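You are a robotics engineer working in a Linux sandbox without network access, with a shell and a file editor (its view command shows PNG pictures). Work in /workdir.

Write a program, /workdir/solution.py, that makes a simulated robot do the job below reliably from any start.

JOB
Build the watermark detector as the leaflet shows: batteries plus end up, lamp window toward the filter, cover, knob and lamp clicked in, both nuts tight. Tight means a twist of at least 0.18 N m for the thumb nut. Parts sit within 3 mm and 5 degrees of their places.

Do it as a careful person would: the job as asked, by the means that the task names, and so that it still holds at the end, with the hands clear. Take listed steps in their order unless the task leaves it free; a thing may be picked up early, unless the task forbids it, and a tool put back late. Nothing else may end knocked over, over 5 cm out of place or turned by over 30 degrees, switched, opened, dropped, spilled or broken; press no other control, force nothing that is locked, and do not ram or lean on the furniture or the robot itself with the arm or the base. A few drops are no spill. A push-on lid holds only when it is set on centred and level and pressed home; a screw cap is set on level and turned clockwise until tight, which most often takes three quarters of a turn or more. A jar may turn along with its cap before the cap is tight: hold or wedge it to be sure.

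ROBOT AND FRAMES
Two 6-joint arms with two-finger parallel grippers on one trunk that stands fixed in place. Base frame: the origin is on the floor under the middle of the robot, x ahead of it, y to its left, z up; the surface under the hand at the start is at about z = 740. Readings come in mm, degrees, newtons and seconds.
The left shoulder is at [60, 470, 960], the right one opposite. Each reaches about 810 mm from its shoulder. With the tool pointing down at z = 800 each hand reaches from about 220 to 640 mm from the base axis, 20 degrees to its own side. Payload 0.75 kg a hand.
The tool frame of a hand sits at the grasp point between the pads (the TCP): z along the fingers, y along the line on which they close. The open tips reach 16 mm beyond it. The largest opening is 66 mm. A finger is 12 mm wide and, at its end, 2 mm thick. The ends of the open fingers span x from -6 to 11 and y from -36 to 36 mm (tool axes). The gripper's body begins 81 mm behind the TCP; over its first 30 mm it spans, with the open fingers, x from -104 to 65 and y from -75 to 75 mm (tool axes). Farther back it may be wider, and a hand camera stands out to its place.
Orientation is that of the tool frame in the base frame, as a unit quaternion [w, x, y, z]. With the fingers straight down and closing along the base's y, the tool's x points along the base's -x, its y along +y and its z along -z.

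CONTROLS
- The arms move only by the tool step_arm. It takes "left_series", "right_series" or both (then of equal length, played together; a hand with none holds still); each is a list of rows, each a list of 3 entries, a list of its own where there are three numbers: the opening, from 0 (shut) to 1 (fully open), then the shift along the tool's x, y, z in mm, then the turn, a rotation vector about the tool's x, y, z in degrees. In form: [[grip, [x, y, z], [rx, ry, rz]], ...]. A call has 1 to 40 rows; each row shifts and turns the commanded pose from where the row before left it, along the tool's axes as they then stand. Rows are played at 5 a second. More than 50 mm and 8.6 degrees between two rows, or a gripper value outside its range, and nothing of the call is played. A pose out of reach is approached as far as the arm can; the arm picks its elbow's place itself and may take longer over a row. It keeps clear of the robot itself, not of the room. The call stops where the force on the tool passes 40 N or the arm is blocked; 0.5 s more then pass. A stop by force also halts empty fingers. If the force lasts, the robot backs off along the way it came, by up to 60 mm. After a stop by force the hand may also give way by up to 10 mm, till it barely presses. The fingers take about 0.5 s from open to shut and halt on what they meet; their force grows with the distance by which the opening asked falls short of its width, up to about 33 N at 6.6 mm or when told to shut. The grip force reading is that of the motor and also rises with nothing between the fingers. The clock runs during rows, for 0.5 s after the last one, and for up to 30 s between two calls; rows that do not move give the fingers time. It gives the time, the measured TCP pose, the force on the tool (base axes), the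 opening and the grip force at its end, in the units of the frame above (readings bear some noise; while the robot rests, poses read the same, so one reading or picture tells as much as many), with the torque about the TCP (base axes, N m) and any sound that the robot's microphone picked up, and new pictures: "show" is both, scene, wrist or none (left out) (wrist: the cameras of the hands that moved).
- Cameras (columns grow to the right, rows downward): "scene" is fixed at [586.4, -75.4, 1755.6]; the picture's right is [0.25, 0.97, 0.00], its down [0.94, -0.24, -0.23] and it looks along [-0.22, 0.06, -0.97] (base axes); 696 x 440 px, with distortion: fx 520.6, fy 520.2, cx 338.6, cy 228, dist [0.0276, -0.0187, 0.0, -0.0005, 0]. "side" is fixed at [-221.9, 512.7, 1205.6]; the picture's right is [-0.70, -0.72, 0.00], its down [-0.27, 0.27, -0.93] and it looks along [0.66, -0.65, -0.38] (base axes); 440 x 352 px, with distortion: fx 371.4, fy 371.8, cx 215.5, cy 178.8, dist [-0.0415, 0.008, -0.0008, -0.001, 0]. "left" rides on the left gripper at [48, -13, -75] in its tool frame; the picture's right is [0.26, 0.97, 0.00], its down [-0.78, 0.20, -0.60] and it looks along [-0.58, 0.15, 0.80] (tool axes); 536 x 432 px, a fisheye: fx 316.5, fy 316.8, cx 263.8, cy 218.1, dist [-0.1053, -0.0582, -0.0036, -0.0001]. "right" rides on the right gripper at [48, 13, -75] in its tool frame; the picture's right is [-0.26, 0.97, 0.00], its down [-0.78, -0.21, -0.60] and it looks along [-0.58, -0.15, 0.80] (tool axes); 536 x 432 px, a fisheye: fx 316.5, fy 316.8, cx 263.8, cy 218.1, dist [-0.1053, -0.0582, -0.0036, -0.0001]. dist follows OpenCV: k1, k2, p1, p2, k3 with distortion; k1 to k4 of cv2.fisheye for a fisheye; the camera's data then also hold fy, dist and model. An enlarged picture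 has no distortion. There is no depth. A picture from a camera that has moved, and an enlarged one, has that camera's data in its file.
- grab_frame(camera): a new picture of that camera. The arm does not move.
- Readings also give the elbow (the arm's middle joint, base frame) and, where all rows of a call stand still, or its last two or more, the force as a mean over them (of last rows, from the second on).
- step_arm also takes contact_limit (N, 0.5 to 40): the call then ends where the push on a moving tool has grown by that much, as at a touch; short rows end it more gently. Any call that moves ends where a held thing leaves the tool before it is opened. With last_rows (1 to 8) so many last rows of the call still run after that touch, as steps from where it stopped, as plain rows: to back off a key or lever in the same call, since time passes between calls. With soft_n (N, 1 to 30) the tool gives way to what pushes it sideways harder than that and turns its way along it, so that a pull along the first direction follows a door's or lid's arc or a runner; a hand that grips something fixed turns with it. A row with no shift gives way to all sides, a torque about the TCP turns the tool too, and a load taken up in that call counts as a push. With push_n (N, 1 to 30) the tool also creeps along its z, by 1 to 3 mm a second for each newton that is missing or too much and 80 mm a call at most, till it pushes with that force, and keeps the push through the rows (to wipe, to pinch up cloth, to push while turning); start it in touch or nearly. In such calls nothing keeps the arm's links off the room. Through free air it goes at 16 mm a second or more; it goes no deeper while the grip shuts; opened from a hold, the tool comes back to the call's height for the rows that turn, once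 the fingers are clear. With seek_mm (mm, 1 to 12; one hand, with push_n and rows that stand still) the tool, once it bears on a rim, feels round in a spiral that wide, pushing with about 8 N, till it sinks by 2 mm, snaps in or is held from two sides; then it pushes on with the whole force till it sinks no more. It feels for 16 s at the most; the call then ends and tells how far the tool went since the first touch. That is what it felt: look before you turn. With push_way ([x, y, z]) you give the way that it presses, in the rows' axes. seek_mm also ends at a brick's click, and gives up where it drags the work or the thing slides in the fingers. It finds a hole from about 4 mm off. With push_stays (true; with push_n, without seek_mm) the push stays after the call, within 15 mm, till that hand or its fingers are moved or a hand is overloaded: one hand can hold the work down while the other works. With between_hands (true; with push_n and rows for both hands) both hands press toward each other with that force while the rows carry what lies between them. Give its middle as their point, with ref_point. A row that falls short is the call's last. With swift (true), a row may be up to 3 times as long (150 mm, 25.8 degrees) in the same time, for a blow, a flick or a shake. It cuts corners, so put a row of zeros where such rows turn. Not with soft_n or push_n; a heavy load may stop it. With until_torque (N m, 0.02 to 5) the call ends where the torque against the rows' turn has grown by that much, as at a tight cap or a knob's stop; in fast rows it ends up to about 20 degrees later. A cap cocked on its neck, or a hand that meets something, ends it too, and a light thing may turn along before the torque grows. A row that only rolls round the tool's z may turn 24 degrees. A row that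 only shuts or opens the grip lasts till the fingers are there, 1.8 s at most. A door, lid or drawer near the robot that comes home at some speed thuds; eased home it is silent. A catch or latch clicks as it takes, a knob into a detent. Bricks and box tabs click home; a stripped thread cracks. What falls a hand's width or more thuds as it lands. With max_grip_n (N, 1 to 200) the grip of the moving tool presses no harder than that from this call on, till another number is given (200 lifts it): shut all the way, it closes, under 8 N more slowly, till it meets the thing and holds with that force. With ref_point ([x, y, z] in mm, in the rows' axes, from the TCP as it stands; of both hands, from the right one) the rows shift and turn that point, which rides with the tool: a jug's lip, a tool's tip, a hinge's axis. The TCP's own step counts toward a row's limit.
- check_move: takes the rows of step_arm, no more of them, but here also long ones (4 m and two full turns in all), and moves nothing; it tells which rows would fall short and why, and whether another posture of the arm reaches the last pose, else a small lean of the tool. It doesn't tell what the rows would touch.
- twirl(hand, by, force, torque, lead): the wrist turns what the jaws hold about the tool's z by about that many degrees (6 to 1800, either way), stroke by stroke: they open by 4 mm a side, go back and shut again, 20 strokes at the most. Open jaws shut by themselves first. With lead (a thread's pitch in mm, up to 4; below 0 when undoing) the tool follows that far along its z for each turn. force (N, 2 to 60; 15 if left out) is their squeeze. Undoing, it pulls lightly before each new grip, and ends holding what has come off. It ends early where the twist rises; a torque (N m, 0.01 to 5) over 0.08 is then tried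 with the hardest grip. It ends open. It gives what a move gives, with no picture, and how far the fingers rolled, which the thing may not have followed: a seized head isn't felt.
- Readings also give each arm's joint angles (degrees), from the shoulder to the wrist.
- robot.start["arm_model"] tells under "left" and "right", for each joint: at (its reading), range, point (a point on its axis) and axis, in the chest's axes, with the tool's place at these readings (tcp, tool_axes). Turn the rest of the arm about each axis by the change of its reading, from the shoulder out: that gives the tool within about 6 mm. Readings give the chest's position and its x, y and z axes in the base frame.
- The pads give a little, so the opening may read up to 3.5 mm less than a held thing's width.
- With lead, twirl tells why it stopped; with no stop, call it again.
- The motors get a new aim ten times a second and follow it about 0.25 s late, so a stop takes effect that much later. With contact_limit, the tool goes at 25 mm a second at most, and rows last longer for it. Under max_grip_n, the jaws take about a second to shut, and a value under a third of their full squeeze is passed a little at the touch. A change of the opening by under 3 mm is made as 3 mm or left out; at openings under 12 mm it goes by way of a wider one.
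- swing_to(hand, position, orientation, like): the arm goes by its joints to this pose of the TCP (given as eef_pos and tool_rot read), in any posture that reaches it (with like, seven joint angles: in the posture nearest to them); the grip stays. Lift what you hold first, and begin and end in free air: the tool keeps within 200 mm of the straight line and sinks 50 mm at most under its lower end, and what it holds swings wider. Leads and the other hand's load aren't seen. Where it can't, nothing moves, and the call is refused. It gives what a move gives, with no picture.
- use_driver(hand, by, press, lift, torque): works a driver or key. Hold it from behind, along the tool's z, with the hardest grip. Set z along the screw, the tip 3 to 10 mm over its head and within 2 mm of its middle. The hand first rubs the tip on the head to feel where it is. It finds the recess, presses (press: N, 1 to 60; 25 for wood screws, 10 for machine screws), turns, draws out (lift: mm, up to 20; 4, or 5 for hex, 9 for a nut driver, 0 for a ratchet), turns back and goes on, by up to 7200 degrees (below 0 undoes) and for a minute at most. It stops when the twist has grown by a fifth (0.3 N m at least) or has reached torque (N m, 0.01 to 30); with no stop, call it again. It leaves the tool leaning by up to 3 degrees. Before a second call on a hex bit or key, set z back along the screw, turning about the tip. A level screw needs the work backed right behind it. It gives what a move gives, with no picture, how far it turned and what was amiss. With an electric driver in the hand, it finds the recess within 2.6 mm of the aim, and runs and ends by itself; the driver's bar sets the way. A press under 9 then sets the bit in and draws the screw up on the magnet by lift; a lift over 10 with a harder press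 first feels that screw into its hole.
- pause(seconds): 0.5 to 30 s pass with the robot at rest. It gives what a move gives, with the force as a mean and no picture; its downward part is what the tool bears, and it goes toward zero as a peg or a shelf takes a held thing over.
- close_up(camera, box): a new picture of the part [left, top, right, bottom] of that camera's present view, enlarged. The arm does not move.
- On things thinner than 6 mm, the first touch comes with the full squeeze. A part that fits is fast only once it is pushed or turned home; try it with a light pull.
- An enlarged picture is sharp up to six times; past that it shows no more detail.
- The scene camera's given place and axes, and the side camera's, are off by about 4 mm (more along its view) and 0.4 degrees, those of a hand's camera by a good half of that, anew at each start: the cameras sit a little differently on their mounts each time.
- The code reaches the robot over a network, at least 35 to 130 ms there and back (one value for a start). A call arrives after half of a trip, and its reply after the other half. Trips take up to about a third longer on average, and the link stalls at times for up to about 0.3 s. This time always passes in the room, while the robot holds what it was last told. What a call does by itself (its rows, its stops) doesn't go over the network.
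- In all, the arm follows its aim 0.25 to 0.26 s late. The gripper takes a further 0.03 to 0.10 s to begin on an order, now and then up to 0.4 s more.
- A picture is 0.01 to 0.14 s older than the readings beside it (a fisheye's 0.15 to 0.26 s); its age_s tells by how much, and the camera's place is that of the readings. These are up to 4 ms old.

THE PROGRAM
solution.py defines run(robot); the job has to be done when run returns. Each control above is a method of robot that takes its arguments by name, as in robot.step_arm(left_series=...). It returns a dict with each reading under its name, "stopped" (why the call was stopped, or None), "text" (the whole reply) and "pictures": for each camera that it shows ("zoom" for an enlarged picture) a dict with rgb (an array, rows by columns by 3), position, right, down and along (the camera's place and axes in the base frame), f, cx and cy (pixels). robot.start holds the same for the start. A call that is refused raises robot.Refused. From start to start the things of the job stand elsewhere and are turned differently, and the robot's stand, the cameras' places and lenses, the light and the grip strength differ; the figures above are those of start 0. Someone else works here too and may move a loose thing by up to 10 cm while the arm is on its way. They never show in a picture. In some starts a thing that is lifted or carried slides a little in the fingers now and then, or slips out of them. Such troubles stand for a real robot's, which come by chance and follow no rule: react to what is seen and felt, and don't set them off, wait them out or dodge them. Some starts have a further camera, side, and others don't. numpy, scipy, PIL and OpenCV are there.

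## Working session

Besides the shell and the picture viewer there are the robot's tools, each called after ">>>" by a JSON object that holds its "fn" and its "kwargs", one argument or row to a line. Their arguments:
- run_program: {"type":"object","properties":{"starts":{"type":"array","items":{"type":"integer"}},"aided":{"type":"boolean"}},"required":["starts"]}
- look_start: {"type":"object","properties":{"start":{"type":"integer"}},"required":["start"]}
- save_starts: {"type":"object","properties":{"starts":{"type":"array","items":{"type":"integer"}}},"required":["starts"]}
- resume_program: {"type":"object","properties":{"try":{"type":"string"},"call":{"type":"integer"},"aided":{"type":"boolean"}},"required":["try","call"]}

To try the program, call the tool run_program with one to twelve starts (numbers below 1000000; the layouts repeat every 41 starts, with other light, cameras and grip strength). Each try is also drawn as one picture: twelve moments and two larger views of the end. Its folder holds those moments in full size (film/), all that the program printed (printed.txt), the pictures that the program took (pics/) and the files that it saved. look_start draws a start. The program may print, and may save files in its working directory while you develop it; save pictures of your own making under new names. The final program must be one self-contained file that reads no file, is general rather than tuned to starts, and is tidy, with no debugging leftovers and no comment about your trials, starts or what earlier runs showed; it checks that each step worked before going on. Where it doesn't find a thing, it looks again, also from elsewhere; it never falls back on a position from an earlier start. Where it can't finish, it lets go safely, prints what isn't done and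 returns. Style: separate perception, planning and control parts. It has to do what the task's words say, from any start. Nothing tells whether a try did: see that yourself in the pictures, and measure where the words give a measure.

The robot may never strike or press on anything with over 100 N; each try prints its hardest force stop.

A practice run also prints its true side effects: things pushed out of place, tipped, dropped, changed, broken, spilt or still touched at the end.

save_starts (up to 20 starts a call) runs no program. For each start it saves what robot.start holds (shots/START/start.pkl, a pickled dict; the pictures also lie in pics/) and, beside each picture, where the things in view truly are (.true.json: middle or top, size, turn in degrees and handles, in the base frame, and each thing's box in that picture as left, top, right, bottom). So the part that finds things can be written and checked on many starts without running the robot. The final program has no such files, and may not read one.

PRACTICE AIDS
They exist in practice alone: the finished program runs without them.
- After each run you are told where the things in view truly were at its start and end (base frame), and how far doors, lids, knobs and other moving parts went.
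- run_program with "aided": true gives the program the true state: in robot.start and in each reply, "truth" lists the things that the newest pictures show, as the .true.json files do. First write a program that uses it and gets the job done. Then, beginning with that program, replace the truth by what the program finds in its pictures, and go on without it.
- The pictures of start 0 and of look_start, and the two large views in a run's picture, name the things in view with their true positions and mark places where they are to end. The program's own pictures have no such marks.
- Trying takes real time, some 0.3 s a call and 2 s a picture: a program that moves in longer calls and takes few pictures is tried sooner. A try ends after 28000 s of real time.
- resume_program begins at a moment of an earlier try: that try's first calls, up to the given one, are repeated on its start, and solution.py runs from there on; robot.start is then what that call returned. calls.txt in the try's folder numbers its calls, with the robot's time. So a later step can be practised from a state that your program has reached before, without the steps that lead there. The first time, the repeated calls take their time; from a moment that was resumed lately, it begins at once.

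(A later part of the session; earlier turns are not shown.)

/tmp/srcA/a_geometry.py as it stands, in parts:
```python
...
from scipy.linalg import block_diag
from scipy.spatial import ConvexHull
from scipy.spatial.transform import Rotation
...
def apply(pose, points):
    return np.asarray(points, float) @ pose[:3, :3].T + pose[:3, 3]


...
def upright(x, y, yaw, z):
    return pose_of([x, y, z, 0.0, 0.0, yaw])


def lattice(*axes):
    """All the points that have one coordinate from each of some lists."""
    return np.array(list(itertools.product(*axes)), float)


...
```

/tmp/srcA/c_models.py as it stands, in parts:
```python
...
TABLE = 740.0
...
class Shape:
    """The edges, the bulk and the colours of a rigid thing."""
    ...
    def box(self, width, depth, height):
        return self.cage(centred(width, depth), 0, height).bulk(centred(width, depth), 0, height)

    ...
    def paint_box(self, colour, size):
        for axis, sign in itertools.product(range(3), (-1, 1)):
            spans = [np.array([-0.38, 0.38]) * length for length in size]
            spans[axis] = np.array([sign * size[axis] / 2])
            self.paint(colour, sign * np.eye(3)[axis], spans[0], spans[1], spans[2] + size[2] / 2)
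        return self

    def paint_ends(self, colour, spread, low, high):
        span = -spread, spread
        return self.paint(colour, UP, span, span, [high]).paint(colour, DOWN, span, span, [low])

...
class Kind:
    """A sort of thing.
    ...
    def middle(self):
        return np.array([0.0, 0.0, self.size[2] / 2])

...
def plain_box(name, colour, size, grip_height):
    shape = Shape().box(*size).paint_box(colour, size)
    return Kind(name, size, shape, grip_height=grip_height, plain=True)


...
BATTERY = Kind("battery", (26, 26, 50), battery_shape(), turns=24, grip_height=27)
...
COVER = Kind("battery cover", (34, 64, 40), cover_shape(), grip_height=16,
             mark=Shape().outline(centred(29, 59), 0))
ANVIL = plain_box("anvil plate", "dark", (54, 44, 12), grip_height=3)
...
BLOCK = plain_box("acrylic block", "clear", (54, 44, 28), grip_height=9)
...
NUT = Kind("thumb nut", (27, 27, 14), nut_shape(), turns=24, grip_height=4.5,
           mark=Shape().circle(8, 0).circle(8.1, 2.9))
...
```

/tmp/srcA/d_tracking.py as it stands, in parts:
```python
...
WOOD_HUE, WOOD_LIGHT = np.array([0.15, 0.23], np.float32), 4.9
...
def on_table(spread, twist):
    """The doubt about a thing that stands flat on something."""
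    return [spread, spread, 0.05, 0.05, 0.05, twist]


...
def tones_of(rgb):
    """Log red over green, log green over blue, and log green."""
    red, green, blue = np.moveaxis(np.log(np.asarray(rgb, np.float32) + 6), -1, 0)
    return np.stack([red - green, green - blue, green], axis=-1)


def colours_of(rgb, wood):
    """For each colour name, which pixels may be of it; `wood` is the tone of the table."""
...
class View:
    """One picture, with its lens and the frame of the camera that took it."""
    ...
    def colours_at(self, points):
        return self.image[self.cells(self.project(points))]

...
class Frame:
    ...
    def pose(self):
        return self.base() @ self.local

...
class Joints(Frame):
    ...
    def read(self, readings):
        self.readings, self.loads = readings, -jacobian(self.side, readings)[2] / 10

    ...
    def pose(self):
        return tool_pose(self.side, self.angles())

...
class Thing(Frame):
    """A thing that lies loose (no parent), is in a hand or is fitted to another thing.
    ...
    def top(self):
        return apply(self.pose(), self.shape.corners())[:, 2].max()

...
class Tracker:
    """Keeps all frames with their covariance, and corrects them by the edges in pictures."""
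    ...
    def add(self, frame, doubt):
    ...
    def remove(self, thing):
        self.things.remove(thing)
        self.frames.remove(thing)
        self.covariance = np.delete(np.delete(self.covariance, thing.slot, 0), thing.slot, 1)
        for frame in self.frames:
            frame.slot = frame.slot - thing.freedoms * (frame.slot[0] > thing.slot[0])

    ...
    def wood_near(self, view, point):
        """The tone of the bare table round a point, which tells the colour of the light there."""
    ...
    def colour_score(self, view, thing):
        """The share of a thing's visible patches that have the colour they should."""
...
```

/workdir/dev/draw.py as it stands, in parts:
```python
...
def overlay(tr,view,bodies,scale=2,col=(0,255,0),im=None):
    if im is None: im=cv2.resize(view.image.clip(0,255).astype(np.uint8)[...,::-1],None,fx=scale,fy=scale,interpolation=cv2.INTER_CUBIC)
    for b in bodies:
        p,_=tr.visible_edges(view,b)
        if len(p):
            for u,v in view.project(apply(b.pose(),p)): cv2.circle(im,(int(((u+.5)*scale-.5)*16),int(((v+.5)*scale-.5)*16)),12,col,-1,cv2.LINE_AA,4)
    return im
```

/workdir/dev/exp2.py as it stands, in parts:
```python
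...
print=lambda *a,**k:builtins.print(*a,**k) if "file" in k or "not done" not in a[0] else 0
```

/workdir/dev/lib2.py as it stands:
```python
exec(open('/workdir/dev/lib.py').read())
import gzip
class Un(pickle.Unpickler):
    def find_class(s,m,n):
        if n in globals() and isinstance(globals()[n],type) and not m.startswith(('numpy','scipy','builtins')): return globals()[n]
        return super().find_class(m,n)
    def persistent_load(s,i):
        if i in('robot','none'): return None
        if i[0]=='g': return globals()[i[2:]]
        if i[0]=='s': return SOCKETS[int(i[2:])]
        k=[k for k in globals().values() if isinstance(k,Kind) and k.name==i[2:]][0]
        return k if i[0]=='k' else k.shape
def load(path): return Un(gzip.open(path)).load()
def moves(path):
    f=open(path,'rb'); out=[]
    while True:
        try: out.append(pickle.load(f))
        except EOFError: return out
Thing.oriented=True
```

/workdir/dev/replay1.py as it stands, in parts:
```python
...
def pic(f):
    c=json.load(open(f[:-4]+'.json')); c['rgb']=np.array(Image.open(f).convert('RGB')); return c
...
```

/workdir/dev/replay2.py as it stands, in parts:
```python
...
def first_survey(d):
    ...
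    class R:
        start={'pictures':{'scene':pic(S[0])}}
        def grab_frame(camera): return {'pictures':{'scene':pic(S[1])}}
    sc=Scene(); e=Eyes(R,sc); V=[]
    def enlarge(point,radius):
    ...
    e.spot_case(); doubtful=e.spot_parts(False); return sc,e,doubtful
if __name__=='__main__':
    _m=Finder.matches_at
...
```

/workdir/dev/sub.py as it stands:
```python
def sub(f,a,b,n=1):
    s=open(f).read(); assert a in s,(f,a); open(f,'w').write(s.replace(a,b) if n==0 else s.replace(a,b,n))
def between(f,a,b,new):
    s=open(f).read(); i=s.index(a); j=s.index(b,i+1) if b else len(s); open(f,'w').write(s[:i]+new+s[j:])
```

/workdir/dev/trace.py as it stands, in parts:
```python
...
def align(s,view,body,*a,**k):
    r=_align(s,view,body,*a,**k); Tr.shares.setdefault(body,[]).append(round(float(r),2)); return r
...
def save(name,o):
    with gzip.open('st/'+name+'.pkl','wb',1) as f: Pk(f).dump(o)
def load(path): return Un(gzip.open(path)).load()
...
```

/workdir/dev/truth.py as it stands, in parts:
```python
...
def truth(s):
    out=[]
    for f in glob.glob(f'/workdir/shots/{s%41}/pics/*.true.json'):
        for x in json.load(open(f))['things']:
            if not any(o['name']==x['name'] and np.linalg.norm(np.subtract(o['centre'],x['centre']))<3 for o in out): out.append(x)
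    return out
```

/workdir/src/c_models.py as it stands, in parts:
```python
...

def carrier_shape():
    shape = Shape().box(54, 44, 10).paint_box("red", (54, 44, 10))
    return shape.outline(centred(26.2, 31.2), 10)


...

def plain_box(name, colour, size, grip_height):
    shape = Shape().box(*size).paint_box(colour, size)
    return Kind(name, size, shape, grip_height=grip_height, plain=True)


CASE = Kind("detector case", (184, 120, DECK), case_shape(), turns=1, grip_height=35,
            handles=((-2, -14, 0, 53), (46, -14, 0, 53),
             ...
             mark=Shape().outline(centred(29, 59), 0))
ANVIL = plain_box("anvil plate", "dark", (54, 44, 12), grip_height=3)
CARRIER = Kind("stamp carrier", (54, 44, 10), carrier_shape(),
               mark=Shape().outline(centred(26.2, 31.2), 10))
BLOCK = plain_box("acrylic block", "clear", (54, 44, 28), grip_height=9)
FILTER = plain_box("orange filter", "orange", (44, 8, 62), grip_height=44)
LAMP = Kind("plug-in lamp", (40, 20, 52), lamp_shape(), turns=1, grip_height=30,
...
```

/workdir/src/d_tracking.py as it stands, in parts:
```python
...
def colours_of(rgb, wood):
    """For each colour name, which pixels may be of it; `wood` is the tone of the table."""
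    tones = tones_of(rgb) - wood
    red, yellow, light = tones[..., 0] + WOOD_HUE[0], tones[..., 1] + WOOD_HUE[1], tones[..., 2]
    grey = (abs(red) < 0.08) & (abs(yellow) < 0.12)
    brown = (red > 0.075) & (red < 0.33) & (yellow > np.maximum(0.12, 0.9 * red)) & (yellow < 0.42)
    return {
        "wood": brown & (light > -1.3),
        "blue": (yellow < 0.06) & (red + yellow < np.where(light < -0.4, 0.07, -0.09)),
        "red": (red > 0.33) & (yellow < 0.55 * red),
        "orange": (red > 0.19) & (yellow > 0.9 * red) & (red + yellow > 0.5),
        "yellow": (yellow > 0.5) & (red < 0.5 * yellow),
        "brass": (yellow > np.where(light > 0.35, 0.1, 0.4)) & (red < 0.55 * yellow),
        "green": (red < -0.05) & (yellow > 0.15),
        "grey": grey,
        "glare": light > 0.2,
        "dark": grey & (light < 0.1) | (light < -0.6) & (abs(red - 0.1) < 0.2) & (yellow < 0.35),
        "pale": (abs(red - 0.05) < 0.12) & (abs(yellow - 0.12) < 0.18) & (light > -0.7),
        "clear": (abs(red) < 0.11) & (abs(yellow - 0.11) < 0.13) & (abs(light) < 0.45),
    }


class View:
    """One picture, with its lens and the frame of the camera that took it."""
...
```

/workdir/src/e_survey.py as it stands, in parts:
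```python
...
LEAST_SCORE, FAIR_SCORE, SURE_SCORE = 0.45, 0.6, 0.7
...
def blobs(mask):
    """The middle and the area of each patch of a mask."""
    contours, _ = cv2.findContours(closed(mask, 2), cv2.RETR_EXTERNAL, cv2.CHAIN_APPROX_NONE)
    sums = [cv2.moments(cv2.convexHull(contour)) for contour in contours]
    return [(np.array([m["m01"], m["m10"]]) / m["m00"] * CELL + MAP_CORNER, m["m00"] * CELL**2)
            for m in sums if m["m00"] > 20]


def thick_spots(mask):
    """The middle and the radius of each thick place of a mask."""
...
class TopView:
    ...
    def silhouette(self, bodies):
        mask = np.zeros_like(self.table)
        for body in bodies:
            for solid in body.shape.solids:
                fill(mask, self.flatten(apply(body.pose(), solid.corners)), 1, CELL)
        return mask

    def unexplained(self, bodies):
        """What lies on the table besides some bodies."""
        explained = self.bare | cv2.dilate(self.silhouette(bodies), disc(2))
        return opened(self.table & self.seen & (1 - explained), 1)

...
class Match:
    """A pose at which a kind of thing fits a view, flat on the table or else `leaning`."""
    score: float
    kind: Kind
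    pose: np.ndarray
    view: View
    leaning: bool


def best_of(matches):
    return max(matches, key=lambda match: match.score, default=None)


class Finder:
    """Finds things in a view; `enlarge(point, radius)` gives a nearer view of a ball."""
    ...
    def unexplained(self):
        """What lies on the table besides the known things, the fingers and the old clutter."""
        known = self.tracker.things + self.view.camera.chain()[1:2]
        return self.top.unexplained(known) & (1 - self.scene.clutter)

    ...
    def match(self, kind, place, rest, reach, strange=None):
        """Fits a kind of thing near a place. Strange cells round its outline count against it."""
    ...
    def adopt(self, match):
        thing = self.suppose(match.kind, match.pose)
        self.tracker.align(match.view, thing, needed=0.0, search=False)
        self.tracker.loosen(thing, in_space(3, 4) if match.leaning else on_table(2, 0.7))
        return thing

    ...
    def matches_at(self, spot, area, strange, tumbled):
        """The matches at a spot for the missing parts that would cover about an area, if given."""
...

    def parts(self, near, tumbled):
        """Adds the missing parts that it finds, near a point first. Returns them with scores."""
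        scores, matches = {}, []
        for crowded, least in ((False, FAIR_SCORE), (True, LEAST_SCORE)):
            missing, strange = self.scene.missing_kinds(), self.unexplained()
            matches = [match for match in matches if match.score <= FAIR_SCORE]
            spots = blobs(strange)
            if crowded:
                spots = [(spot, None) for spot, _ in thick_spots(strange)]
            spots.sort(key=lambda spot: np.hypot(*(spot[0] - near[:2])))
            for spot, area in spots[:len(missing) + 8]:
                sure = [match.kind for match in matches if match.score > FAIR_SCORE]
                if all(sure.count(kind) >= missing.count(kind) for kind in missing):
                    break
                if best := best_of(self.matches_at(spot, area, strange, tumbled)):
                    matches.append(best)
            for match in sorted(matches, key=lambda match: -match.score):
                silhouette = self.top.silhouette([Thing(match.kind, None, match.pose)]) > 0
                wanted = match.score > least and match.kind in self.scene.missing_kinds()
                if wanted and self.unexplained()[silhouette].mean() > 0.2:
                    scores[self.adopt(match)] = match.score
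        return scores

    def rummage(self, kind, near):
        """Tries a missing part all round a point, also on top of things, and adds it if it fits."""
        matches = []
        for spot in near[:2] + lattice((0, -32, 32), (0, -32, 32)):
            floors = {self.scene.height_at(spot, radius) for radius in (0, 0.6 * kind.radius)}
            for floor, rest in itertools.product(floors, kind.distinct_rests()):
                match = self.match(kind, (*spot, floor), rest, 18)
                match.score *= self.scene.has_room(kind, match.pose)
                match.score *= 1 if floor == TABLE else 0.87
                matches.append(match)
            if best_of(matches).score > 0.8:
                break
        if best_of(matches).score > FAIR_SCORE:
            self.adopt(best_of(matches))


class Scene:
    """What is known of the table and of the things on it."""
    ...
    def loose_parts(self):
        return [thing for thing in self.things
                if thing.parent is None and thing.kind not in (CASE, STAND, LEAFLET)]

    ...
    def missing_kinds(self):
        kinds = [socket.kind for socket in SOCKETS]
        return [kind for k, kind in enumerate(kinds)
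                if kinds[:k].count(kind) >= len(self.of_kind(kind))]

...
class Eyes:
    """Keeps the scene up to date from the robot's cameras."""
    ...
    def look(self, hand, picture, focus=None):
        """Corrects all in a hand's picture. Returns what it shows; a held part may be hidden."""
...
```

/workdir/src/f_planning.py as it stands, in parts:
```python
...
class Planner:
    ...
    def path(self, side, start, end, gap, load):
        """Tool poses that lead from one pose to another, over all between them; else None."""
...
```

```bash
cd /workdir && cat > dev/col2.py <<'EOF'
exec(open('/workdir/dev/replay1.py').read().split("def first_survey")[0]); cv2.setNumThreads(1)
num=lambda f:int(f.split('/')[-1].split('_')[0])
D={}
for d in sorted(glob.glob('shots/*')): D[int(d.split('/')[1])]=glob.glob(d+'/pics/*scene.png')[0]
for d in sorted(glob.glob('runs/*')):
    S=sorted(glob.glob(d+'/pics/*_scene.png'),key=num)
    if len(S)>1 and num(S[1])==3: D[int(d.split('start')[1].split('_')[0])]=S[1]
rows=[]
for s,f in sorted(D.items()):
    p=pic(f)
    class R: start={'pictures':{'scene':p}}
    sc=Scene(); e=Eyes(R,sc); v=View(p,e.camera); o='%5d'%s
    for k in (ANVIL,BLOCK):
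        x=[x for x in truth(s) if x['name']==k.name]
        if not x: o+=' '*50; continue
        t=sc.tracker.add(Thing(k,None,upright(*x[0]['centre'][:2],x[0]['yaw'],TABLE)),0)
        P=apply(t.pose(),lattice((-8,0,8),(-6,0,6),[k.size[2]])); w=sc.tracker.wood_near(v,t.middle()); rgb=v.colours_at(P)
        c=colours_of(rgb,w); T=np.median(tones_of(rgb)-w,axis=0)+np.r_[WOOD_HUE,0]
        o+='   %s %6.2f %6.2f %6.2f dark %.1f clear %.1f'%(k.name[:5],*T,c['dark'].mean(),c['clear'].mean()); rows.append((k is BLOCK,*T,s))
    print(o)
np.save('/tmp/col2.npy',np.array(rows))
EOF
python3 dev/col2.py
```

```text
    0   anvil  -0.03  -0.08  -0.62 dark 1.0 clear 0.0   acryl  -0.00   0.06   0.03 dark 1.0 clear 1.0
    1   anvil  -0.00  -0.03  -0.51 dark 1.0 clear 0.0   acryl  -0.00   0.10   0.09 dark 0.8 clear 1.0
    2   anvil  -0.03  -0.08  -0.64 dark 1.0 clear 0.0   acryl   0.00   0.07   0.02 dark 1.0 clear 1.0
    3   anvil  -0.02  -0.05  -0.61 dark 1.0 clear 0.0   acryl   0.00   0.09   0.07 dark 1.0 clear 1.0
    4   anvil  -0.01  -0.07  -0.71 dark 1.0 clear 0.0   acryl  -0.00   0.08   0.10 dark 0.4 clear 1.0
    5   anvil  -0.03  -0.06  -0.65 dark 1.0 clear 0.0   acryl  -0.03   0.05   0.13 dark 0.0 clear 1.0
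    6   anvil  -0.02  -0.07  -0.70 dark 1.0 clear 0.0   acryl   0.04   0.09   0.19 dark 0.0 clear 1.0
    7   anvil  -0.02  -0.06  -0.69 dark 1.0 clear 0.0   acryl   0.01   0.10   0.05 dark 1.0 clear 1.0
    8   anvil  -0.00  -0.01  -0.46 dark 1.0 clear 0.3   acryl   0.01   0.07   0.03 dark 1.0 clear 1.0
    9   anvil  -0.01  -0.05  -0.64 dark 1.0 clear 0.0   acryl   0.03   0.11   0.06 dark 1.0 clear 1.0
   10   anvil  -0.02  -0.05  -0.56 dark 1.0 clear 0.0   acryl  -0.00   0.06   0.09 dark 0.9 clear 1.0
   11   anvil  -0.02  -0.04  -0.55 dark 1.0 clear 0.0   acryl   0.03   0.10   0.24 dark 0.0 clear 1.0
   12   anvil  -0.01  -0.04  -0.51 dark 1.0 clear 0.1   acryl  -0.01   0.05   0.17 dark 0.0 clear 1.0
   13   anvil  -0.01  -0.06  -0.64 dark 1.0 clear 0.0   acryl  -0.00   0.05   0.09 dark 0.8 clear 1.0
   14   anvil  -0.01  -0.05  -0.70 dark 1.0 clear 0.0   acryl  -0.00   0.03   0.12 dark 0.3 clear 1.0
   15   anvil   0.00  -0.02  -0.52 dark 1.0 clear 0.0   acryl   0.01   0.10   0.13 dark 0.0 clear 1.0
   16   anvil  -0.02  -0.05  -0.50 dark 1.0 clear 0.0   acryl   0.01   0.08   0.03 dark 1.0 clear 1.0
   17   anvil   0.02   0.02  -0.41 dark 1.0 clear 1.0   acryl   0.02   0.10   0.08 dark 1.0 clear 1.0
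   18   anvil  -0.01  -0.08  -0.76 dark 1.0 clear 0.0   acryl   0.00   0.08   0.05 dark 1.0 clear 1.0
   19   anvil   0.01   0.02  -0.29 dark 1.0 clear 1.0   acryl   0.00   0.07   0.05 dark 1.0 clear 1.0
   20   anvil  -0.01  -0.04  -0.58 dark 1.0 clear 0.0   acryl   0.02   0.08  -0.03 dark 1.0 clear 1.0
   21   anvil  -0.00  -0.01  -0.36 dark 1.0 clear 0.7   acryl   0.01   0.12   0.01 dark 0.4 clear 1.0
   22   anvil  -0.02  -0.05  -0.60 dark 1.0 clear 0.0   acryl   0.02   0.10   0.07 dark 1.0 clear 1.0
   23   anvil  -0.02  -0.04  -0.61 dark 1.0 clear 0.0   acryl   0.00   0.10   0.12 dark 0.0 clear 1.0
   24   anvil   0.01  -0.03  -0.44 dark 1.0 clear 0.1   acryl   0.02   0.11   0.03 dark 0.9 clear 1.0
   25   anvil  -0.02  -0.07  -0.71 dark 1.0 clear 0.0   acryl  -0.01   0.07   0.11 dark 0.0 clear 1.0
   26   anvil  -0.03  -0.09  -0.74 dark 1.0 clear 0.0   acryl   0.00   0.04   0.05 dark 1.0 clear 1.0
   27   anvil  -0.03  -0.07  -0.69 dark 1.0 clear 0.0   acryl   0.02   0.11   0.07 dark 0.9 clear 1.0
   28   anvil  -0.03  -0.06  -0.64 dark 1.0 clear 0.0   acryl   0.01   0.06   0.04 dark 1.0 clear 1.0
   29   anvil  -0.03  -0.07  -0.59 dark 1.0 clear 0.0   acryl   0.00   0.06   0.05 dark 1.0 clear 1.0
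   30   anvil  -0.01  -0.03  -0.53 dark 1.0 clear 0.0   acryl   0.01   0.08   0.14 dark 0.0 clear 1.0
   31   anvil   0.02   0.02  -0.34 dark 1.0 clear 1.0   acryl   0.01   0.10   0.08 dark 0.9 clear 1.0
   32   anvil  -0.03  -0.08  -0.74 dark 1.0 clear 0.0   acryl   0.01   0.09   0.10 dark 0.4 clear 1.0
   33   anvil  -0.03  -0.06  -0.64 dark 1.0 clear 0.0   acryl   0.03   0.09  -0.03 dark 1.0 clear 1.0
   34   anvil  -0.01  -0.03  -0.47 dark 1.0 clear 0.0   acryl   0.02   0.11   0.08 dark 1.0 clear 1.0
   35   anvil  -0.03  -0.08  -0.70 dark 1.0 clear 0.0   acryl   0.03   0.11   0.00 dark 1.0 clear 1.0
   36   anvil  -0.02  -0.07  -0.66 dark 1.0 clear 0.0   acryl   0.01   0.07   0.02 dark 1.0 clear 1.0
   37   anvil  -0.02  -0.06  -0.73 dark 1.0 clear 0.0   acryl   0.02   0.09   0.10 dark 0.7 clear 1.0
   38   anvil   0.00  -0.04  -0.55 dark 1.0 clear 0.0   acryl   0.02   0.11   0.12 dark 0.1 clear 1.0
   39   anvil   0.03   0.05  -0.25 dark 1.0 clear 1.0   acryl   0.02   0.09   0.08 dark 1.0 clear 1.0
   40                                                                                                    
   43   anvil  -0.01  -0.06  -0.56 dark 1.0 clear 0.0   acryl  -0.00   0.07   0.07 dark 1.0 clear 1.0
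   45   anvil  -0.01  -0.05  -0.70 dark 1.0 clear 0.0   acryl  -0.01   0.06   0.10 dark 0.6 clear 1.0
   50   anvil  -0.01  -0.06  -0.65 dark 1.0 clear 0.0   acryl   0.03   0.10   0.08 dark 0.6 clear 1.0
   51   anvil  -0.02  -0.06  -0.64 dark 1.0 clear 0.0   acryl  -0.00   0.06   0.04 dark 1.0 clear 1.0
   52   anvil  -0.03  -0.10  -0.75 dark 1.0 clear 0.0   acryl  -0.03   0.03   0.01 dark 1.0 clear 1.0
   53   anvil  -0.01  -0.05  -0.57 dark 1.0 clear 0.0   acryl   0.01   0.08   0.09 dark 1.0 clear 1.0
   56   anvil  -0.01  -0.05  -0.65 dark 1.0 clear 0.0   acryl   0.01   0.10   0.05 dark 1.0 clear 1.0
   64   anvil  -0.02  -0.07  -0.72 dark 1.0 clear 0.0   acryl  -0.01   0.09   0.11 dark 0.4 clear 1.0
   76   anvil  -0.01  -0.04  -0.59 dark 1.0 clear 0.0   acryl   0.03   0.10   0.22 dark 0.0 clear 1.0
   78   anvil  -0.03  -0.06  -0.66 dark 1.0 clear 0.0   acryl   0.02   0.07   0.07 dark 0.9 clear 1.0
   86   anvil   0.00  -0.05  -0.67 dark 1.0 clear 0.0   acryl   0.01   0.08   0.06 dark 1.0 clear 1.0
   91   anvil  -0.01  -0.04  -0.58 dark 1.0 clear 0.0   acryl   0.02   0.09   0.25 dark 0.0 clear 1.0
   97   anvil   0.00  -0.01  -0.47 dark 1.0 clear 0.2   acryl   0.03   0.08   0.28 dark 0.0 clear 1.0
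  119   anvil  -0.03  -0.06  -0.64 dark 1.0 clear 0.0   acryl   0.02   0.07   0.09 dark 0.9 clear 1.0
  140   anvil   0.02   0.02  -0.37 dark 1.0 clear 1.0   acryl   0.03   0.11   0.01 dark 1.0 clear 1.0
  151   anvil  -0.04  -0.07  -0.68 dark 1.0 clear 0.0   acryl   0.02   0.07  -0.00 dark 1.0 clear 1.0
  162   anvil   0.03   0.07  -0.18 dark 1.0 clear 1.0   acryl   0.03   0.13   0.05 dark 0.1 clear 1.0
  173   anvil  -0.02  -0.05  -0.61 dark 1.0 clear 0.0   acryl   0.02   0.07   0.03 dark 1.0 clear 1.0
  184   anvil  -0.00  -0.03  -0.63 dark 1.0 clear 0.0   acryl   0.03   0.07   0.02 dark 1.0 clear 1.0
  195   anvil  -0.01  -0.04  -0.60 dark 1.0 clear 0.0   acryl   0.02   0.08   0.01 dark 1.0 clear 1.0
  206   anvil  -0.03  -0.02  -0.51 dark 1.0 clear 0.0   acryl  -0.00   0.09   0.15 dark 0.0 clear 1.0
  217   anvil   0.01   0.01  -0.24 dark 1.0 clear 1.0   acryl  -0.00   0.10   0.16 dark 0.0 clear 1.0
  228   anvil  -0.02  -0.06  -0.69 dark 1.0 clear 0.0   acryl  -0.00   0.09   0.09 dark 0.7 clear 1.0
 1000   anvil  -0.01  -0.04  -0.55 dark 1.0 clear 0.0   acryl  -0.01   0.08   0.08 dark 1.0 clear 1.0
 1004   anvil  -0.02  -0.08  -0.71 dark 1.0 clear 0.0   acryl   0.01   0.08   0.00 dark 1.0 clear 1.0
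 1010   anvil  -0.03  -0.07  -0.68 dark 1.0 clear 0.0   acryl   0.01   0.07   0.02 dark 1.0 clear 1.0
 1012   anvil  -0.02  -0.05  -0.63 dark 1.0 clear 0.0   acryl   0.02   0.08   0.00 dark 1.0 clear 1.0
 1017   anvil  -0.02  -0.05  -0.61 dark 1.0 clear 0.0   acryl   0.01   0.07   0.05 dark 1.0 clear 1.0
 1020   anvil  -0.02  -0.04  -0.59 dark 1.0 clear 0.0   acryl   0.03   0.10   0.01 dark 1.0 clear 1.0
 1030   anvil  -0.03  -0.07  -0.63 dark 1.0 clear 0.0   acryl  -0.00   0.08   0.03 dark 1.0 clear 1.0
 1045   anvil  -0.01  -0.02  -0.50 dark 1.0 clear 0.0   acryl   0.01   0.09   0.01 dark 1.0 clear 1.0
```

```bash
cd /workdir && cat dev/files.py && cat > /tmp/p.py <<'EOF'
exec(open('/workdir/dev/files.py').read())
sub(C,'''def carrier_shape():
''','''def anvil_shape():
    return Shape().box(54, 44, 12).paint_box("dark", (54, 44, 12)).paint_ends("sooty", 8, 0, 12)


def block_shape():
    return Shape().box(54, 44, 28).paint_box("clear", (54, 44, 28)).paint_ends("milky", 8, 0, 28)


def filter_shape():
    return Shape().box(44, 8, 62).paint_box("orange", (44, 8, 62))


def carrier_shape():
''')
sub(C,'''def plain_box(name, colour, size, grip_height):
    shape = Shape().box(*size).paint_box(colour, size)
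    return Kind(name, size, shape, grip_height=grip_height, plain=True)


''','')
sub(C,'''ANVIL = plain_box("anvil plate", "dark", (54, 44, 12), grip_height=3)''','''ANVIL = Kind("anvil plate", (54, 44, 12), anvil_shape(), grip_height=3, plain=True)''')
sub(C,'''BLOCK = plain_box("acrylic block", "clear", (54, 44, 28), grip_height=9)
FILTER = plain_box("orange filter", "orange", (44, 8, 62), grip_height=44)''','''BLOCK = Kind("acrylic block", (54, 44, 28), block_shape(), grip_height=9, plain=True)
FILTER = Kind("orange filter", (44, 8, 62), filter_shape(), grip_height=44, plain=True)''')
sub(D,'''    return {
        "wood"''','''    dark = grey & (light < 0.1) | (light < -0.6) & (abs(red - 0.1) < 0.2) & (yellow < 0.35)
    clear = (abs(red) < 0.11) & (abs(yellow - 0.11) < 0.13) & (abs(light) < 0.45)
    return {
        "wood"''')
sub(D,'''        "dark": grey & (light < 0.1) | (light < -0.6) & (abs(red - 0.1) < 0.2) & (yellow < 0.35),
        "pale": (abs(red - 0.05) < 0.12) & (abs(yellow - 0.12) < 0.18) & (light > -0.7),
        "clear": (abs(red) < 0.11) & (abs(yellow - 0.11) < 0.13) & (abs(light) < 0.45),
''','''        "pale": (abs(red - 0.05) < 0.12) & (abs(yellow - 0.12) < 0.18) & (light > -0.7),
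        "dark": dark,
        "sooty": dark & (light < -0.11),
        "clear": clear,
        "milky": clear & (light > -0.11),
''')
EOF
python3 /tmp/p.py; cat > dev/margins.py <<'EOF'
"""all kinds at each true part's spot in the first surveys of old runs: right score, best wrong score"""
exec(open('/workdir/dev/replay2.py').read().split("if __name__")[0])
D={}
for d in sorted(glob.glob('runs/*')):
    S=sorted(glob.glob(d+'/pics/*_scene.png'),key=num)
    if len(S)>1 and num(S[1])==3 and len(glob.glob(d+'/pics/00*_zoom.png'))>3: D[int(d.split('start')[1].split('_')[0])]=d
_m=Finder.matches_at; sh=lambda k:k.name.split()[-1][:5]
def m(s,spot,area,*a):
    r=sorted(_m(s,spot,area,*a),key=lambda x:-x.score)
    if r: ALL.append(r)
    return r
Finder.matches_at=m
k,n=int(sys.argv[1]),int(sys.argv[2])
for s,d in sorted(D.items())[k::n]:
    if len(sys.argv)>3 and str(s) not in sys.argv[3:]: continue
    ALL=[]; T=truth(s)
    try: sc,e,db=first_survey(d)
    except Exception as x: print(s,'ERR',repr(x)); continue
    true=lambda kind,pose:any(x['name']==kind.name and np.hypot(*(x['centre']-apply(pose,kind.middle))[:2])<22 for x in T)
    o=[]
    for r in ALL:
        good=[x for x in r if true(x.kind,x.pose)]; bad=[x for x in r if not true(x.kind,x.pose)]
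        g=good[0].score if good else 0; b=bad[0].score if bad else 0
        if good and (g<.75 or g-b<.15): o.append('%s %.2f/%s %.2f'%(sh(good[0].kind),g,sh(bad[0].kind) if bad else '',b))
        if not good and b>.55: o.append('false %s %.2f'%(sh(bad[0].kind),b))
    print(s,'WRONG'*any(not true(t.kind,t.pose()) for t in sc.loose_parts()),[sh(x) for x in sc.missing_kinds()] or '','; '.join(o),flush=True)
EOF
(timeout 560 python3 dev/margins.py 0 2 > /tmp/m0.txt 2>&1 &  timeout 560 python3 dev/margins.py 1 2 > /tmp/m1.txt 2>&1; wait); sort -n /tmp/m0.txt /tmp/m1.txt
```

```text
import sys; sys.path.insert(0,'/workdir/dev')
from sub import *
A,B,C,D,Ev,F,G,H,J=['/workdir/src/%s.py'%n for n in 'a_geometry b_kinematics c_models d_tracking e_survey f_planning g_control h_skills i_job'.split()]
TR='/workdir/dev/trace.py'
0   batte 0.91/nut 0.79
1   
2   
3   batte 0.74/nut 0.85; batte 0.69/ 0.00
4   
5   cover 0.58/plate 0.39; plate 0.71/cover 0.52; cover 0.59/lamp 0.11
6   batte 0.74/lamp 0.48
7   
8   
10   
11   
12   
13   
14   plate 0.73/block 0.30
15   
16   
17   filte 0.75/carri 0.21; carri 0.74/plate 0.33
18   
19   carri 0.74/plate 0.43
20   
21   
22   
23   
24   
25   
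26   carri 0.74/plate 0.28; filte 0.54/lamp 0.22; filte 0.53/ 0.00
27   
28   batte 0.73/nut 0.25
29   batte 0.79/nut 0.69
30   
31   filte 0.74/plate 0.27
32   
33   
34   
35   batte 0.81/nut 0.68
36   
37   
38   filte 0.73/plate 0.25
39   batte 0.92/nut 0.79
40 WRONG  false cover 0.99; false batte 0.93; false bridg 1.00; false nut 0.86; false nut 0.94; false plate 0.73; false lamp 0.78; false block 0.96; false knob 1.00; false carri 0.84; false filte 0.79; false batte 0.76
43   
45   plate 0.52/block 0.30; plate 0.53/ 0.00
50   carri 0.75/plate 0.36
51   cover 0.71/plate 0.24
52   carri 0.71/plate 0.32
53   
56   batte 0.92/nut 0.77
64   
76   carri 0.75/plate 0.36; filte 0.66/plate 0.25
78   
86   
91   
97   
119   batte 0.74/nut 0.31
140   
151   plate 0.53/block 0.29; plate 0.52/ 0.00
162   filte 0.48/lamp 0.24
173   
184   
195   
206   
217   
228   
1004   false bridg 0.66
1012   filte 0.68/lamp 0.25
1017   plate 0.73/block 0.38
1045   
```

>>> {"fn": "save_starts", "kwargs": {
  "starts": [40]
}}

```text
shots/40: start.pkl, pics/000_scene.true.json, pics/000_right.true.json, pics/000_left.true.json, pics/000_side.true.json
```

```bash
cd /workdir && cat > /tmp/q.py <<'EOF'
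exec(open('/workdir/dev/replay2.py').read().split("if __name__")[0])
ims=[]
_s=Finder.score
def s_(s,view,thing,**k):
    share=s.tracker.align(view,thing,**k); c=s.tracker.colour_score(view,thing)
    if thing.kind in K and share>.5 and any(x['name']==K[0].name and np.hypot(*(x['centre']-thing.middle())[:2])<22 for x in T):
        print('    ',thing.kind.name,thing.middle().round(),round(share,2),round(c,2))
        if thing.kind is K[0] and d not in seen: 
            im=overlay(s.tracker,view,[thing],1); ims.append(im); seen.append(d)
    return share*(0.4+0.6*c)
Finder.score=s_
_m=Finder.match
def m(s,kind,*a):
    r=_m(s,kind,*a)
    if kind in K and r.score>.45: print('  final',kind.name,round(r.score,2))
    return r
Finder.match=m
seen=[]
for s,K in ((45,[ANVIL]),(151,[ANVIL]),(162,[FILTER]),(3,[BATTERY,NUT]),(26,[FILTER]),(5,[COVER])):
    d=sorted(glob.glob('runs/*_start%d'%s))[-1]; T=truth(s); print(d); first_survey(d)
ims=[cv2.resize(i,(600,380)) for i in ims]
cv2.imwrite('view/m.png',np.vstack([np.hstack(ims[:3]),np.hstack(ims[3:6])]))
EOF
python3 /tmp/q.py
```

```text
runs/011_start45
     anvil plate [ 427. -355.  746.] 0.64 0.69
  final anvil plate 0.52
     anvil plate [ 427. -355.  746.] 0.62 0.75
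  final anvil plate 0.53
runs/029_start151
  final anvil plate 0.45
     anvil plate [ 560. -187.  746.] 0.62 0.75
  final anvil plate 0.53
     anvil plate [ 560. -187.  746.] 0.61 0.75
  final anvil plate 0.52
runs/028_start162
     orange filter [587. 195. 775.] 0.5 1.0
  final orange filter 0.48
     orange filter [594. 209. 775.] 0.93 1.0
  final orange filter 0.87
runs/018_start3
     battery [365.   2. 765.] 0.91 0.69
  final battery 0.74
     thumb nut [365.   8. 747.] 0.89 1.0
  final thumb nut 0.85
  final thumb nut 0.88
  final thumb nut 0.99
     battery [ 334. -102.  765.] 0.89 1.0
  final battery 0.89
     thumb nut [ 333. -100.  747.] 0.99 0.0
     battery [365.   2. 765.] 0.9 0.62
  final battery 0.69
runs/026_start26
     orange filter [516. 245. 775.] 0.64 1.0
  final orange filter 0.54
     orange filter [516. 245. 775.] 0.63 1.0
  final orange filter 0.53
runs/018_start5
     battery cover [390. 339. 760.] 0.58 1.0
  final battery cover 0.58
  final battery cover 0.52
     battery cover [390. 339. 760.] 0.59 1.0
  final battery cover 0.59
```

View /workdir/view/m.png

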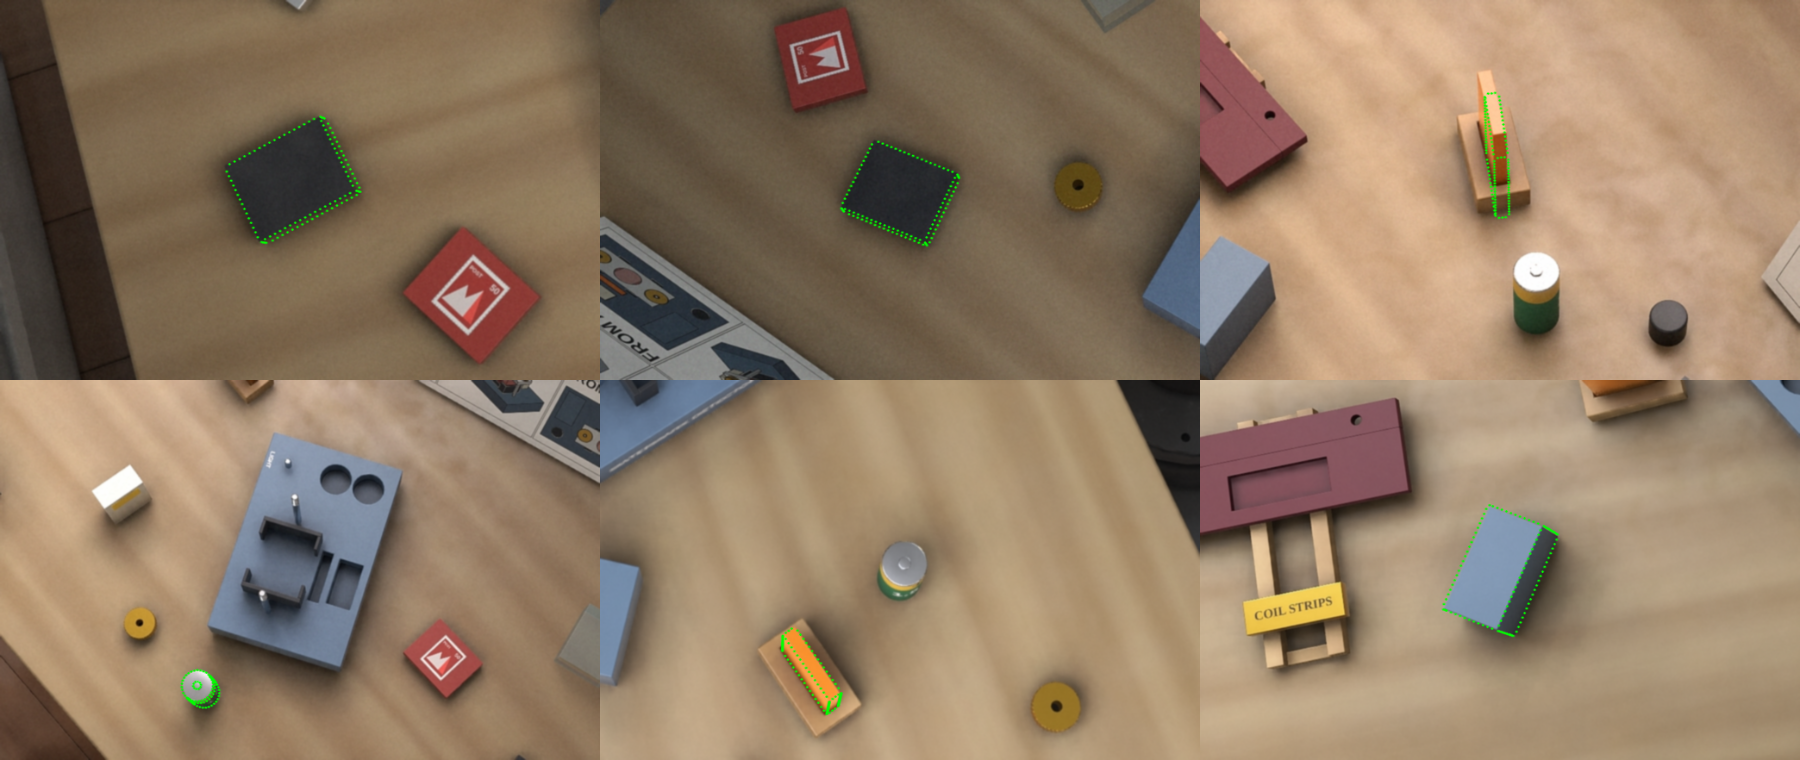

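```bash
cd /workdir && cat > /tmp/q.py <<'EOF'
exec(open('/workdir/dev/replay2.py').read().split("if __name__")[0])
import re,random
_a=Tracker.align; SH=[]
def al(s,view,body,*a,**k):
    r=_a(s,view,body,*a,**k)
    if body is FOC[0]: SH.append(round(float(r),2))
    return r
Tracker.align=al; FOC=[None]
for real,fake,tag in ((BLOCK,ANVIL,'block'),(BATTERY,NUT,'batte'),(ANVIL,BLOCK,'plate')):
    out=[]
    for d in sorted(glob.glob('runs/02[5-7]_*')):
        if not os.path.exists(d+'/out.txt'): continue
        L=open(d+'/out.txt').read().split('\n')
        for i,l in enumerate(L):
            if ' TAKE ' in l and tag in l:
                n=next((int(x.split()[0]) for x in L[i:i+6] if ' look ' in x),None)
                f=d+'/st/look%04d.pkl'%(n or 0)
                if not os.path.exists(f): continue
                try: sc,hand,focus,picture,_=load(f)
                except Exception as x: continue
                if focus.kind is not real or focus.parent: continue
                e=Eyes.__new__(Eyes); e.scene,e.tracker=sc,sc.tracker
                pose=focus.pose(); sc.tracker.remove(focus); t=sc.tracker.add(Thing(fake,None,pose),on_table(2,0.7)); t.oriented=True
                FOC[0]=t; SH.clear(); seen=e.look(hand,picture,t); out.append(max(SH))
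                break
    print(real.name,'as',fake.name,out)
EOF
python3 /tmp/q.py
```

```text
acrylic block as anvil plate [0.62, 0.0, 0.0, 0.0, 0.61, 0.62, 0.0, 0.67, 0.0, 0.0, 0.61, 0.66, 0.0, 0.0, 0.0, 0.85, 0.0, 0.0, 0.65, 0.88, 0.87, 0.78]
battery as thumb nut [0.0, 0.0, 0.0, 0.0, 0.0, 0.0, 0.0, 0.0, 0.0, 0.0, 0.0, 0.0, 0.7, 0.0, 0.0, 0.0, 0.0, 0.75, 0.0, 0.78, 0.0, 0.0, 0.0]
anvil plate as acrylic block [0.66, 0.7, 0.86, 0.76, 0.74, 0.71, 0.67, 0.71, 0.0, 0.64, 0.61, 0.77, 0.62, 0.61, 0.71, 0.72, 0.94, 0.69, 0.74, 0.66, 0.67]
```

```bash
cd /workdir && sed -n 1,30p src/a_geometry.py && cat > /tmp/p.py <<'EOF'
exec(open('/workdir/dev/files.py').read())
s=open(Ev).read()
a=s.index('    def parts(self, near, tumbled):'); b=s.index('    def rummage(')
s=s[:a]+'''    def allot(self, options, least):
        """Shares out the missing parts among spots, by the matches at each, for the best total."""
        kinds, strange, rows = self.scene.missing_kinds(), self.unexplained(), []
        for matches in options:
            fair = [match for match in matches if match.score > least
                    and strange[self.top.silhouette([match.thing()]) > 0].mean() > 0.2]
            rows.append([best_of(match for match in fair if match.kind is kind) for kind in kinds])
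        worth = [match.score**4 if match else 0.0 for row in rows for match in row]
        pairs = linear_sum_assignment(np.reshape(worth, (len(rows), len(kinds))), maximize=True)
        return [rows[spot][kind] for spot, kind in zip(*pairs) if rows[spot][kind]]

    def parts(self, near, tumbled):
        """Adds the missing parts that it finds, near a point first. Returns them with scores."""
        scores, options = {}, []
        for crowded, least in ((False, FAIR_SCORE), (True, LEAST_SCORE)):
            missing, strange = self.scene.missing_kinds(), self.unexplained()
            spots = blobs(strange)
            if crowded:
                spots = [(spot, None) for spot, _ in thick_spots(strange)]
            spots.sort(key=lambda spot: np.hypot(*(spot[0] - near[:2])))
            for spot, area in spots[:len(missing) + 8]:
                if len(self.allot(options, SURE_SCORE)) == len(missing):
                    break
                options.append(list(self.matches_at(spot, area, strange, tumbled)))
            while match := best_of(self.allot(options, least)):
                scores[self.adopt(match)] = match.score
        return scores

'''+s[b:]
open(Ev,'w').write(s)
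sub(Ev,'''    leaning: bool

''','''    leaning: bool

    def thing(self):
        return Thing(self.kind, None, self.pose)

''')
sub(A,'from scipy.spatial import','from scipy.optimize import linear_sum_assignment\nfrom scipy.spatial import')
EOF
python3 /tmp/p.py; grep -n "^from\|^import" src/a_geometry.py
(timeout 570 python3 dev/margins.py 0 2 > /tmp/m0.txt 2>&1 &  timeout 570 python3 dev/margins.py 1 2 > /tmp/m1.txt 2>&1; wait); sort -n /tmp/m0.txt /tmp/m1.txt | grep -E "WRONG|\[|false|ERR"; cat /tmp/m0.txt /tmp/m1.txt | wc -l
```

```text
"""Builds the watermark detector with two soft arms, guided by edge models of its parts.

Lengths are in mm and angles in degrees. A pose is a 4 x 4 matrix, and a thing's own frame
has its origin in the middle of its foot, with z up.
"""
import functools
import itertools
from dataclasses import dataclass
from typing import NamedTuple

import cv2
import numpy as np
from scipy.linalg import block_diag
from scipy.spatial import ConvexHull
from scipy.spatial.transform import Rotation


class Trouble(Exception):
    """A step did not go as it should."""


# ======================================================================================
# Geometry
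# ======================================================================================


def unit(v):
    v = np.asarray(v, float)
    return v / np.maximum(np.linalg.norm(v, axis=-1, keepdims=True), 1e-9)

6:import functools
7:import itertools
8:from dataclasses import dataclass
9:from typing import NamedTuple
11:import cv2
12:import numpy as np
13:from scipy.linalg import block_diag
14:from scipy.optimize import linear_sum_assignment
15:from scipy.spatial import ConvexHull
16:from scipy.spatial.transform import Rotation
1004   false bridg 0.66
67
```

```bash
cd /workdir && sed -i 's/\[2:8\]/[2:23]/' /tmp/e.py && python3 /tmp/e.py runs/030_start1010 2>&1 | cut -c1-120; python3 dev/montage.py view/m.png 6 0.5 $(ls runs/030_start1010/pics/*_left.png runs/030_start1010/pics/*_right.png | sort | sed -n 3,20p); grep -n "def viewpoint" -A28 src/f_planning.py;  grep -n "def search_points" -A14 src/f_planning.py
```

```text
runs/030_start1010 [545.0, 30.0, 792.0] -168.0
  7 left 1s False 0 [] False
  11 left 6s False 24 [0.   0.54 0.56] False
  15 left 0s False 0 [] False
  19 left 5s False 24 [0.   0.   0.43] False
  22 left 0s False 0 [] False
  26 left 5s False 24 [0.   0.   0.64] False
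  32 right 0s False 0 [] False
  39 left 0s False 0 [] False
  46 right 0s False 0 [] False
  49 right 0s False 0 [] False
  56 left 0s False 0 [] False
  60 left 0s False 0 [] False
  63 left 0s False 0 [] False
  70 right 0s False 0 [] False
  76 left 0s False 0 [] False
  82 right 0s False 0 [] False
  86 right 0s False 0 [] False
  92 left 0s False 0 [] False
  101 left 0s False 0 [] False
  105 left 6s False 24 [0.   0.53 0.61] False
  109 left 0s False 0 [] False
315:    def viewpoint(self, point, bearing, distances):
316-        """A side and a tool pose from which that camera sees a point along a bearing; else None."""
317-        least, best = np.inf, None
318-        options = itertools.product(SIDES, (0, 25, -25, 50, -50), (0, 18, -15), distances)
319-        for side, swerve, tilt, distance in options:
320-            tool = turn(z=bearing + 180 + swerve) @ turn(y=180 + tilt)
321-            tool[:3, 3] = point - apply(tool @ pose_of(CAMERA_MOUNT[side]), [0, 0, distance])
322-            cost = strain(side, tool) + (swerve / 40) ** 2 + (tilt / 20) ** 2 + distance / 100
323-            if cost < least and self.obstacles.headroom(tool, FULL_GAP, NO_LOAD) > 12:
324-                least, best = cost, (side, tool)
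325-        return best
326-
327-    def search_points(self):
328-        """Points of the table to look at for a missing thing, the likeliest first."""
329-        grid = lattice((300, 430, 560), range(-420, 421, 140), [TABLE])
330-        grid = grid[look_up(self.scene.table, grid, CELL) > 0]
331-        centre = self.scene.search_centre() if self.scene.case else grid.mean(axis=0)
332-        grid = grid[np.argsort(np.linalg.norm(grid - centre, axis=1))]
333-        return grid if self.scene.lost_at is None else grid[:8]
334-
335-    def stroke(self, side, socket):
336-        """The cost for an arm to turn a nut, its tool's pose, and the rolls it has room for."""
337-        q = joint_angles(side, self.scene.case.pose() @ nut_grip(socket))[:5]
338-        rolls, longest, free = range(-150, 151, 30), [], []
339-        for roll in rolls:
340-            has_room = self.cost(side, tool_pose(side, [*q, roll]), NUT_OPENING) < np.inf
341-            free = free + [roll] if has_room else []
342-            longest = max(longest, free, key=len)
343-        if len(longest) < 3:
327:    def search_points(self):
328-        """Points of the table to look at for a missing thing, the likeliest first."""
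329-        grid = lattice((300, 430, 560), range(-420, 421, 140), [TABLE])
330-        grid = grid[look_up(self.scene.table, grid, CELL) > 0]
331-        centre = self.scene.search_centre() if self.scene.case else grid.mean(axis=0)
332-        grid = grid[np.argsort(np.linalg.norm(grid - centre, axis=1))]
333-        return grid if self.scene.lost_at is None else grid[:8]
334-
335-    def stroke(self, side, socket):
336-        """The cost for an arm to turn a nut, its tool's pose, and the rolls it has room for."""
337-        q = joint_angles(side, self.scene.case.pose() @ nut_grip(socket))[:5]
338-        rolls, longest, free = range(-150, 151, 30), [], []
339-        for roll in rolls:
340-            has_room = self.cost(side, tool_pose(side, [*q, roll]), NUT_OPENING) < np.inf
341-            free = free + [roll] if has_room else []
```

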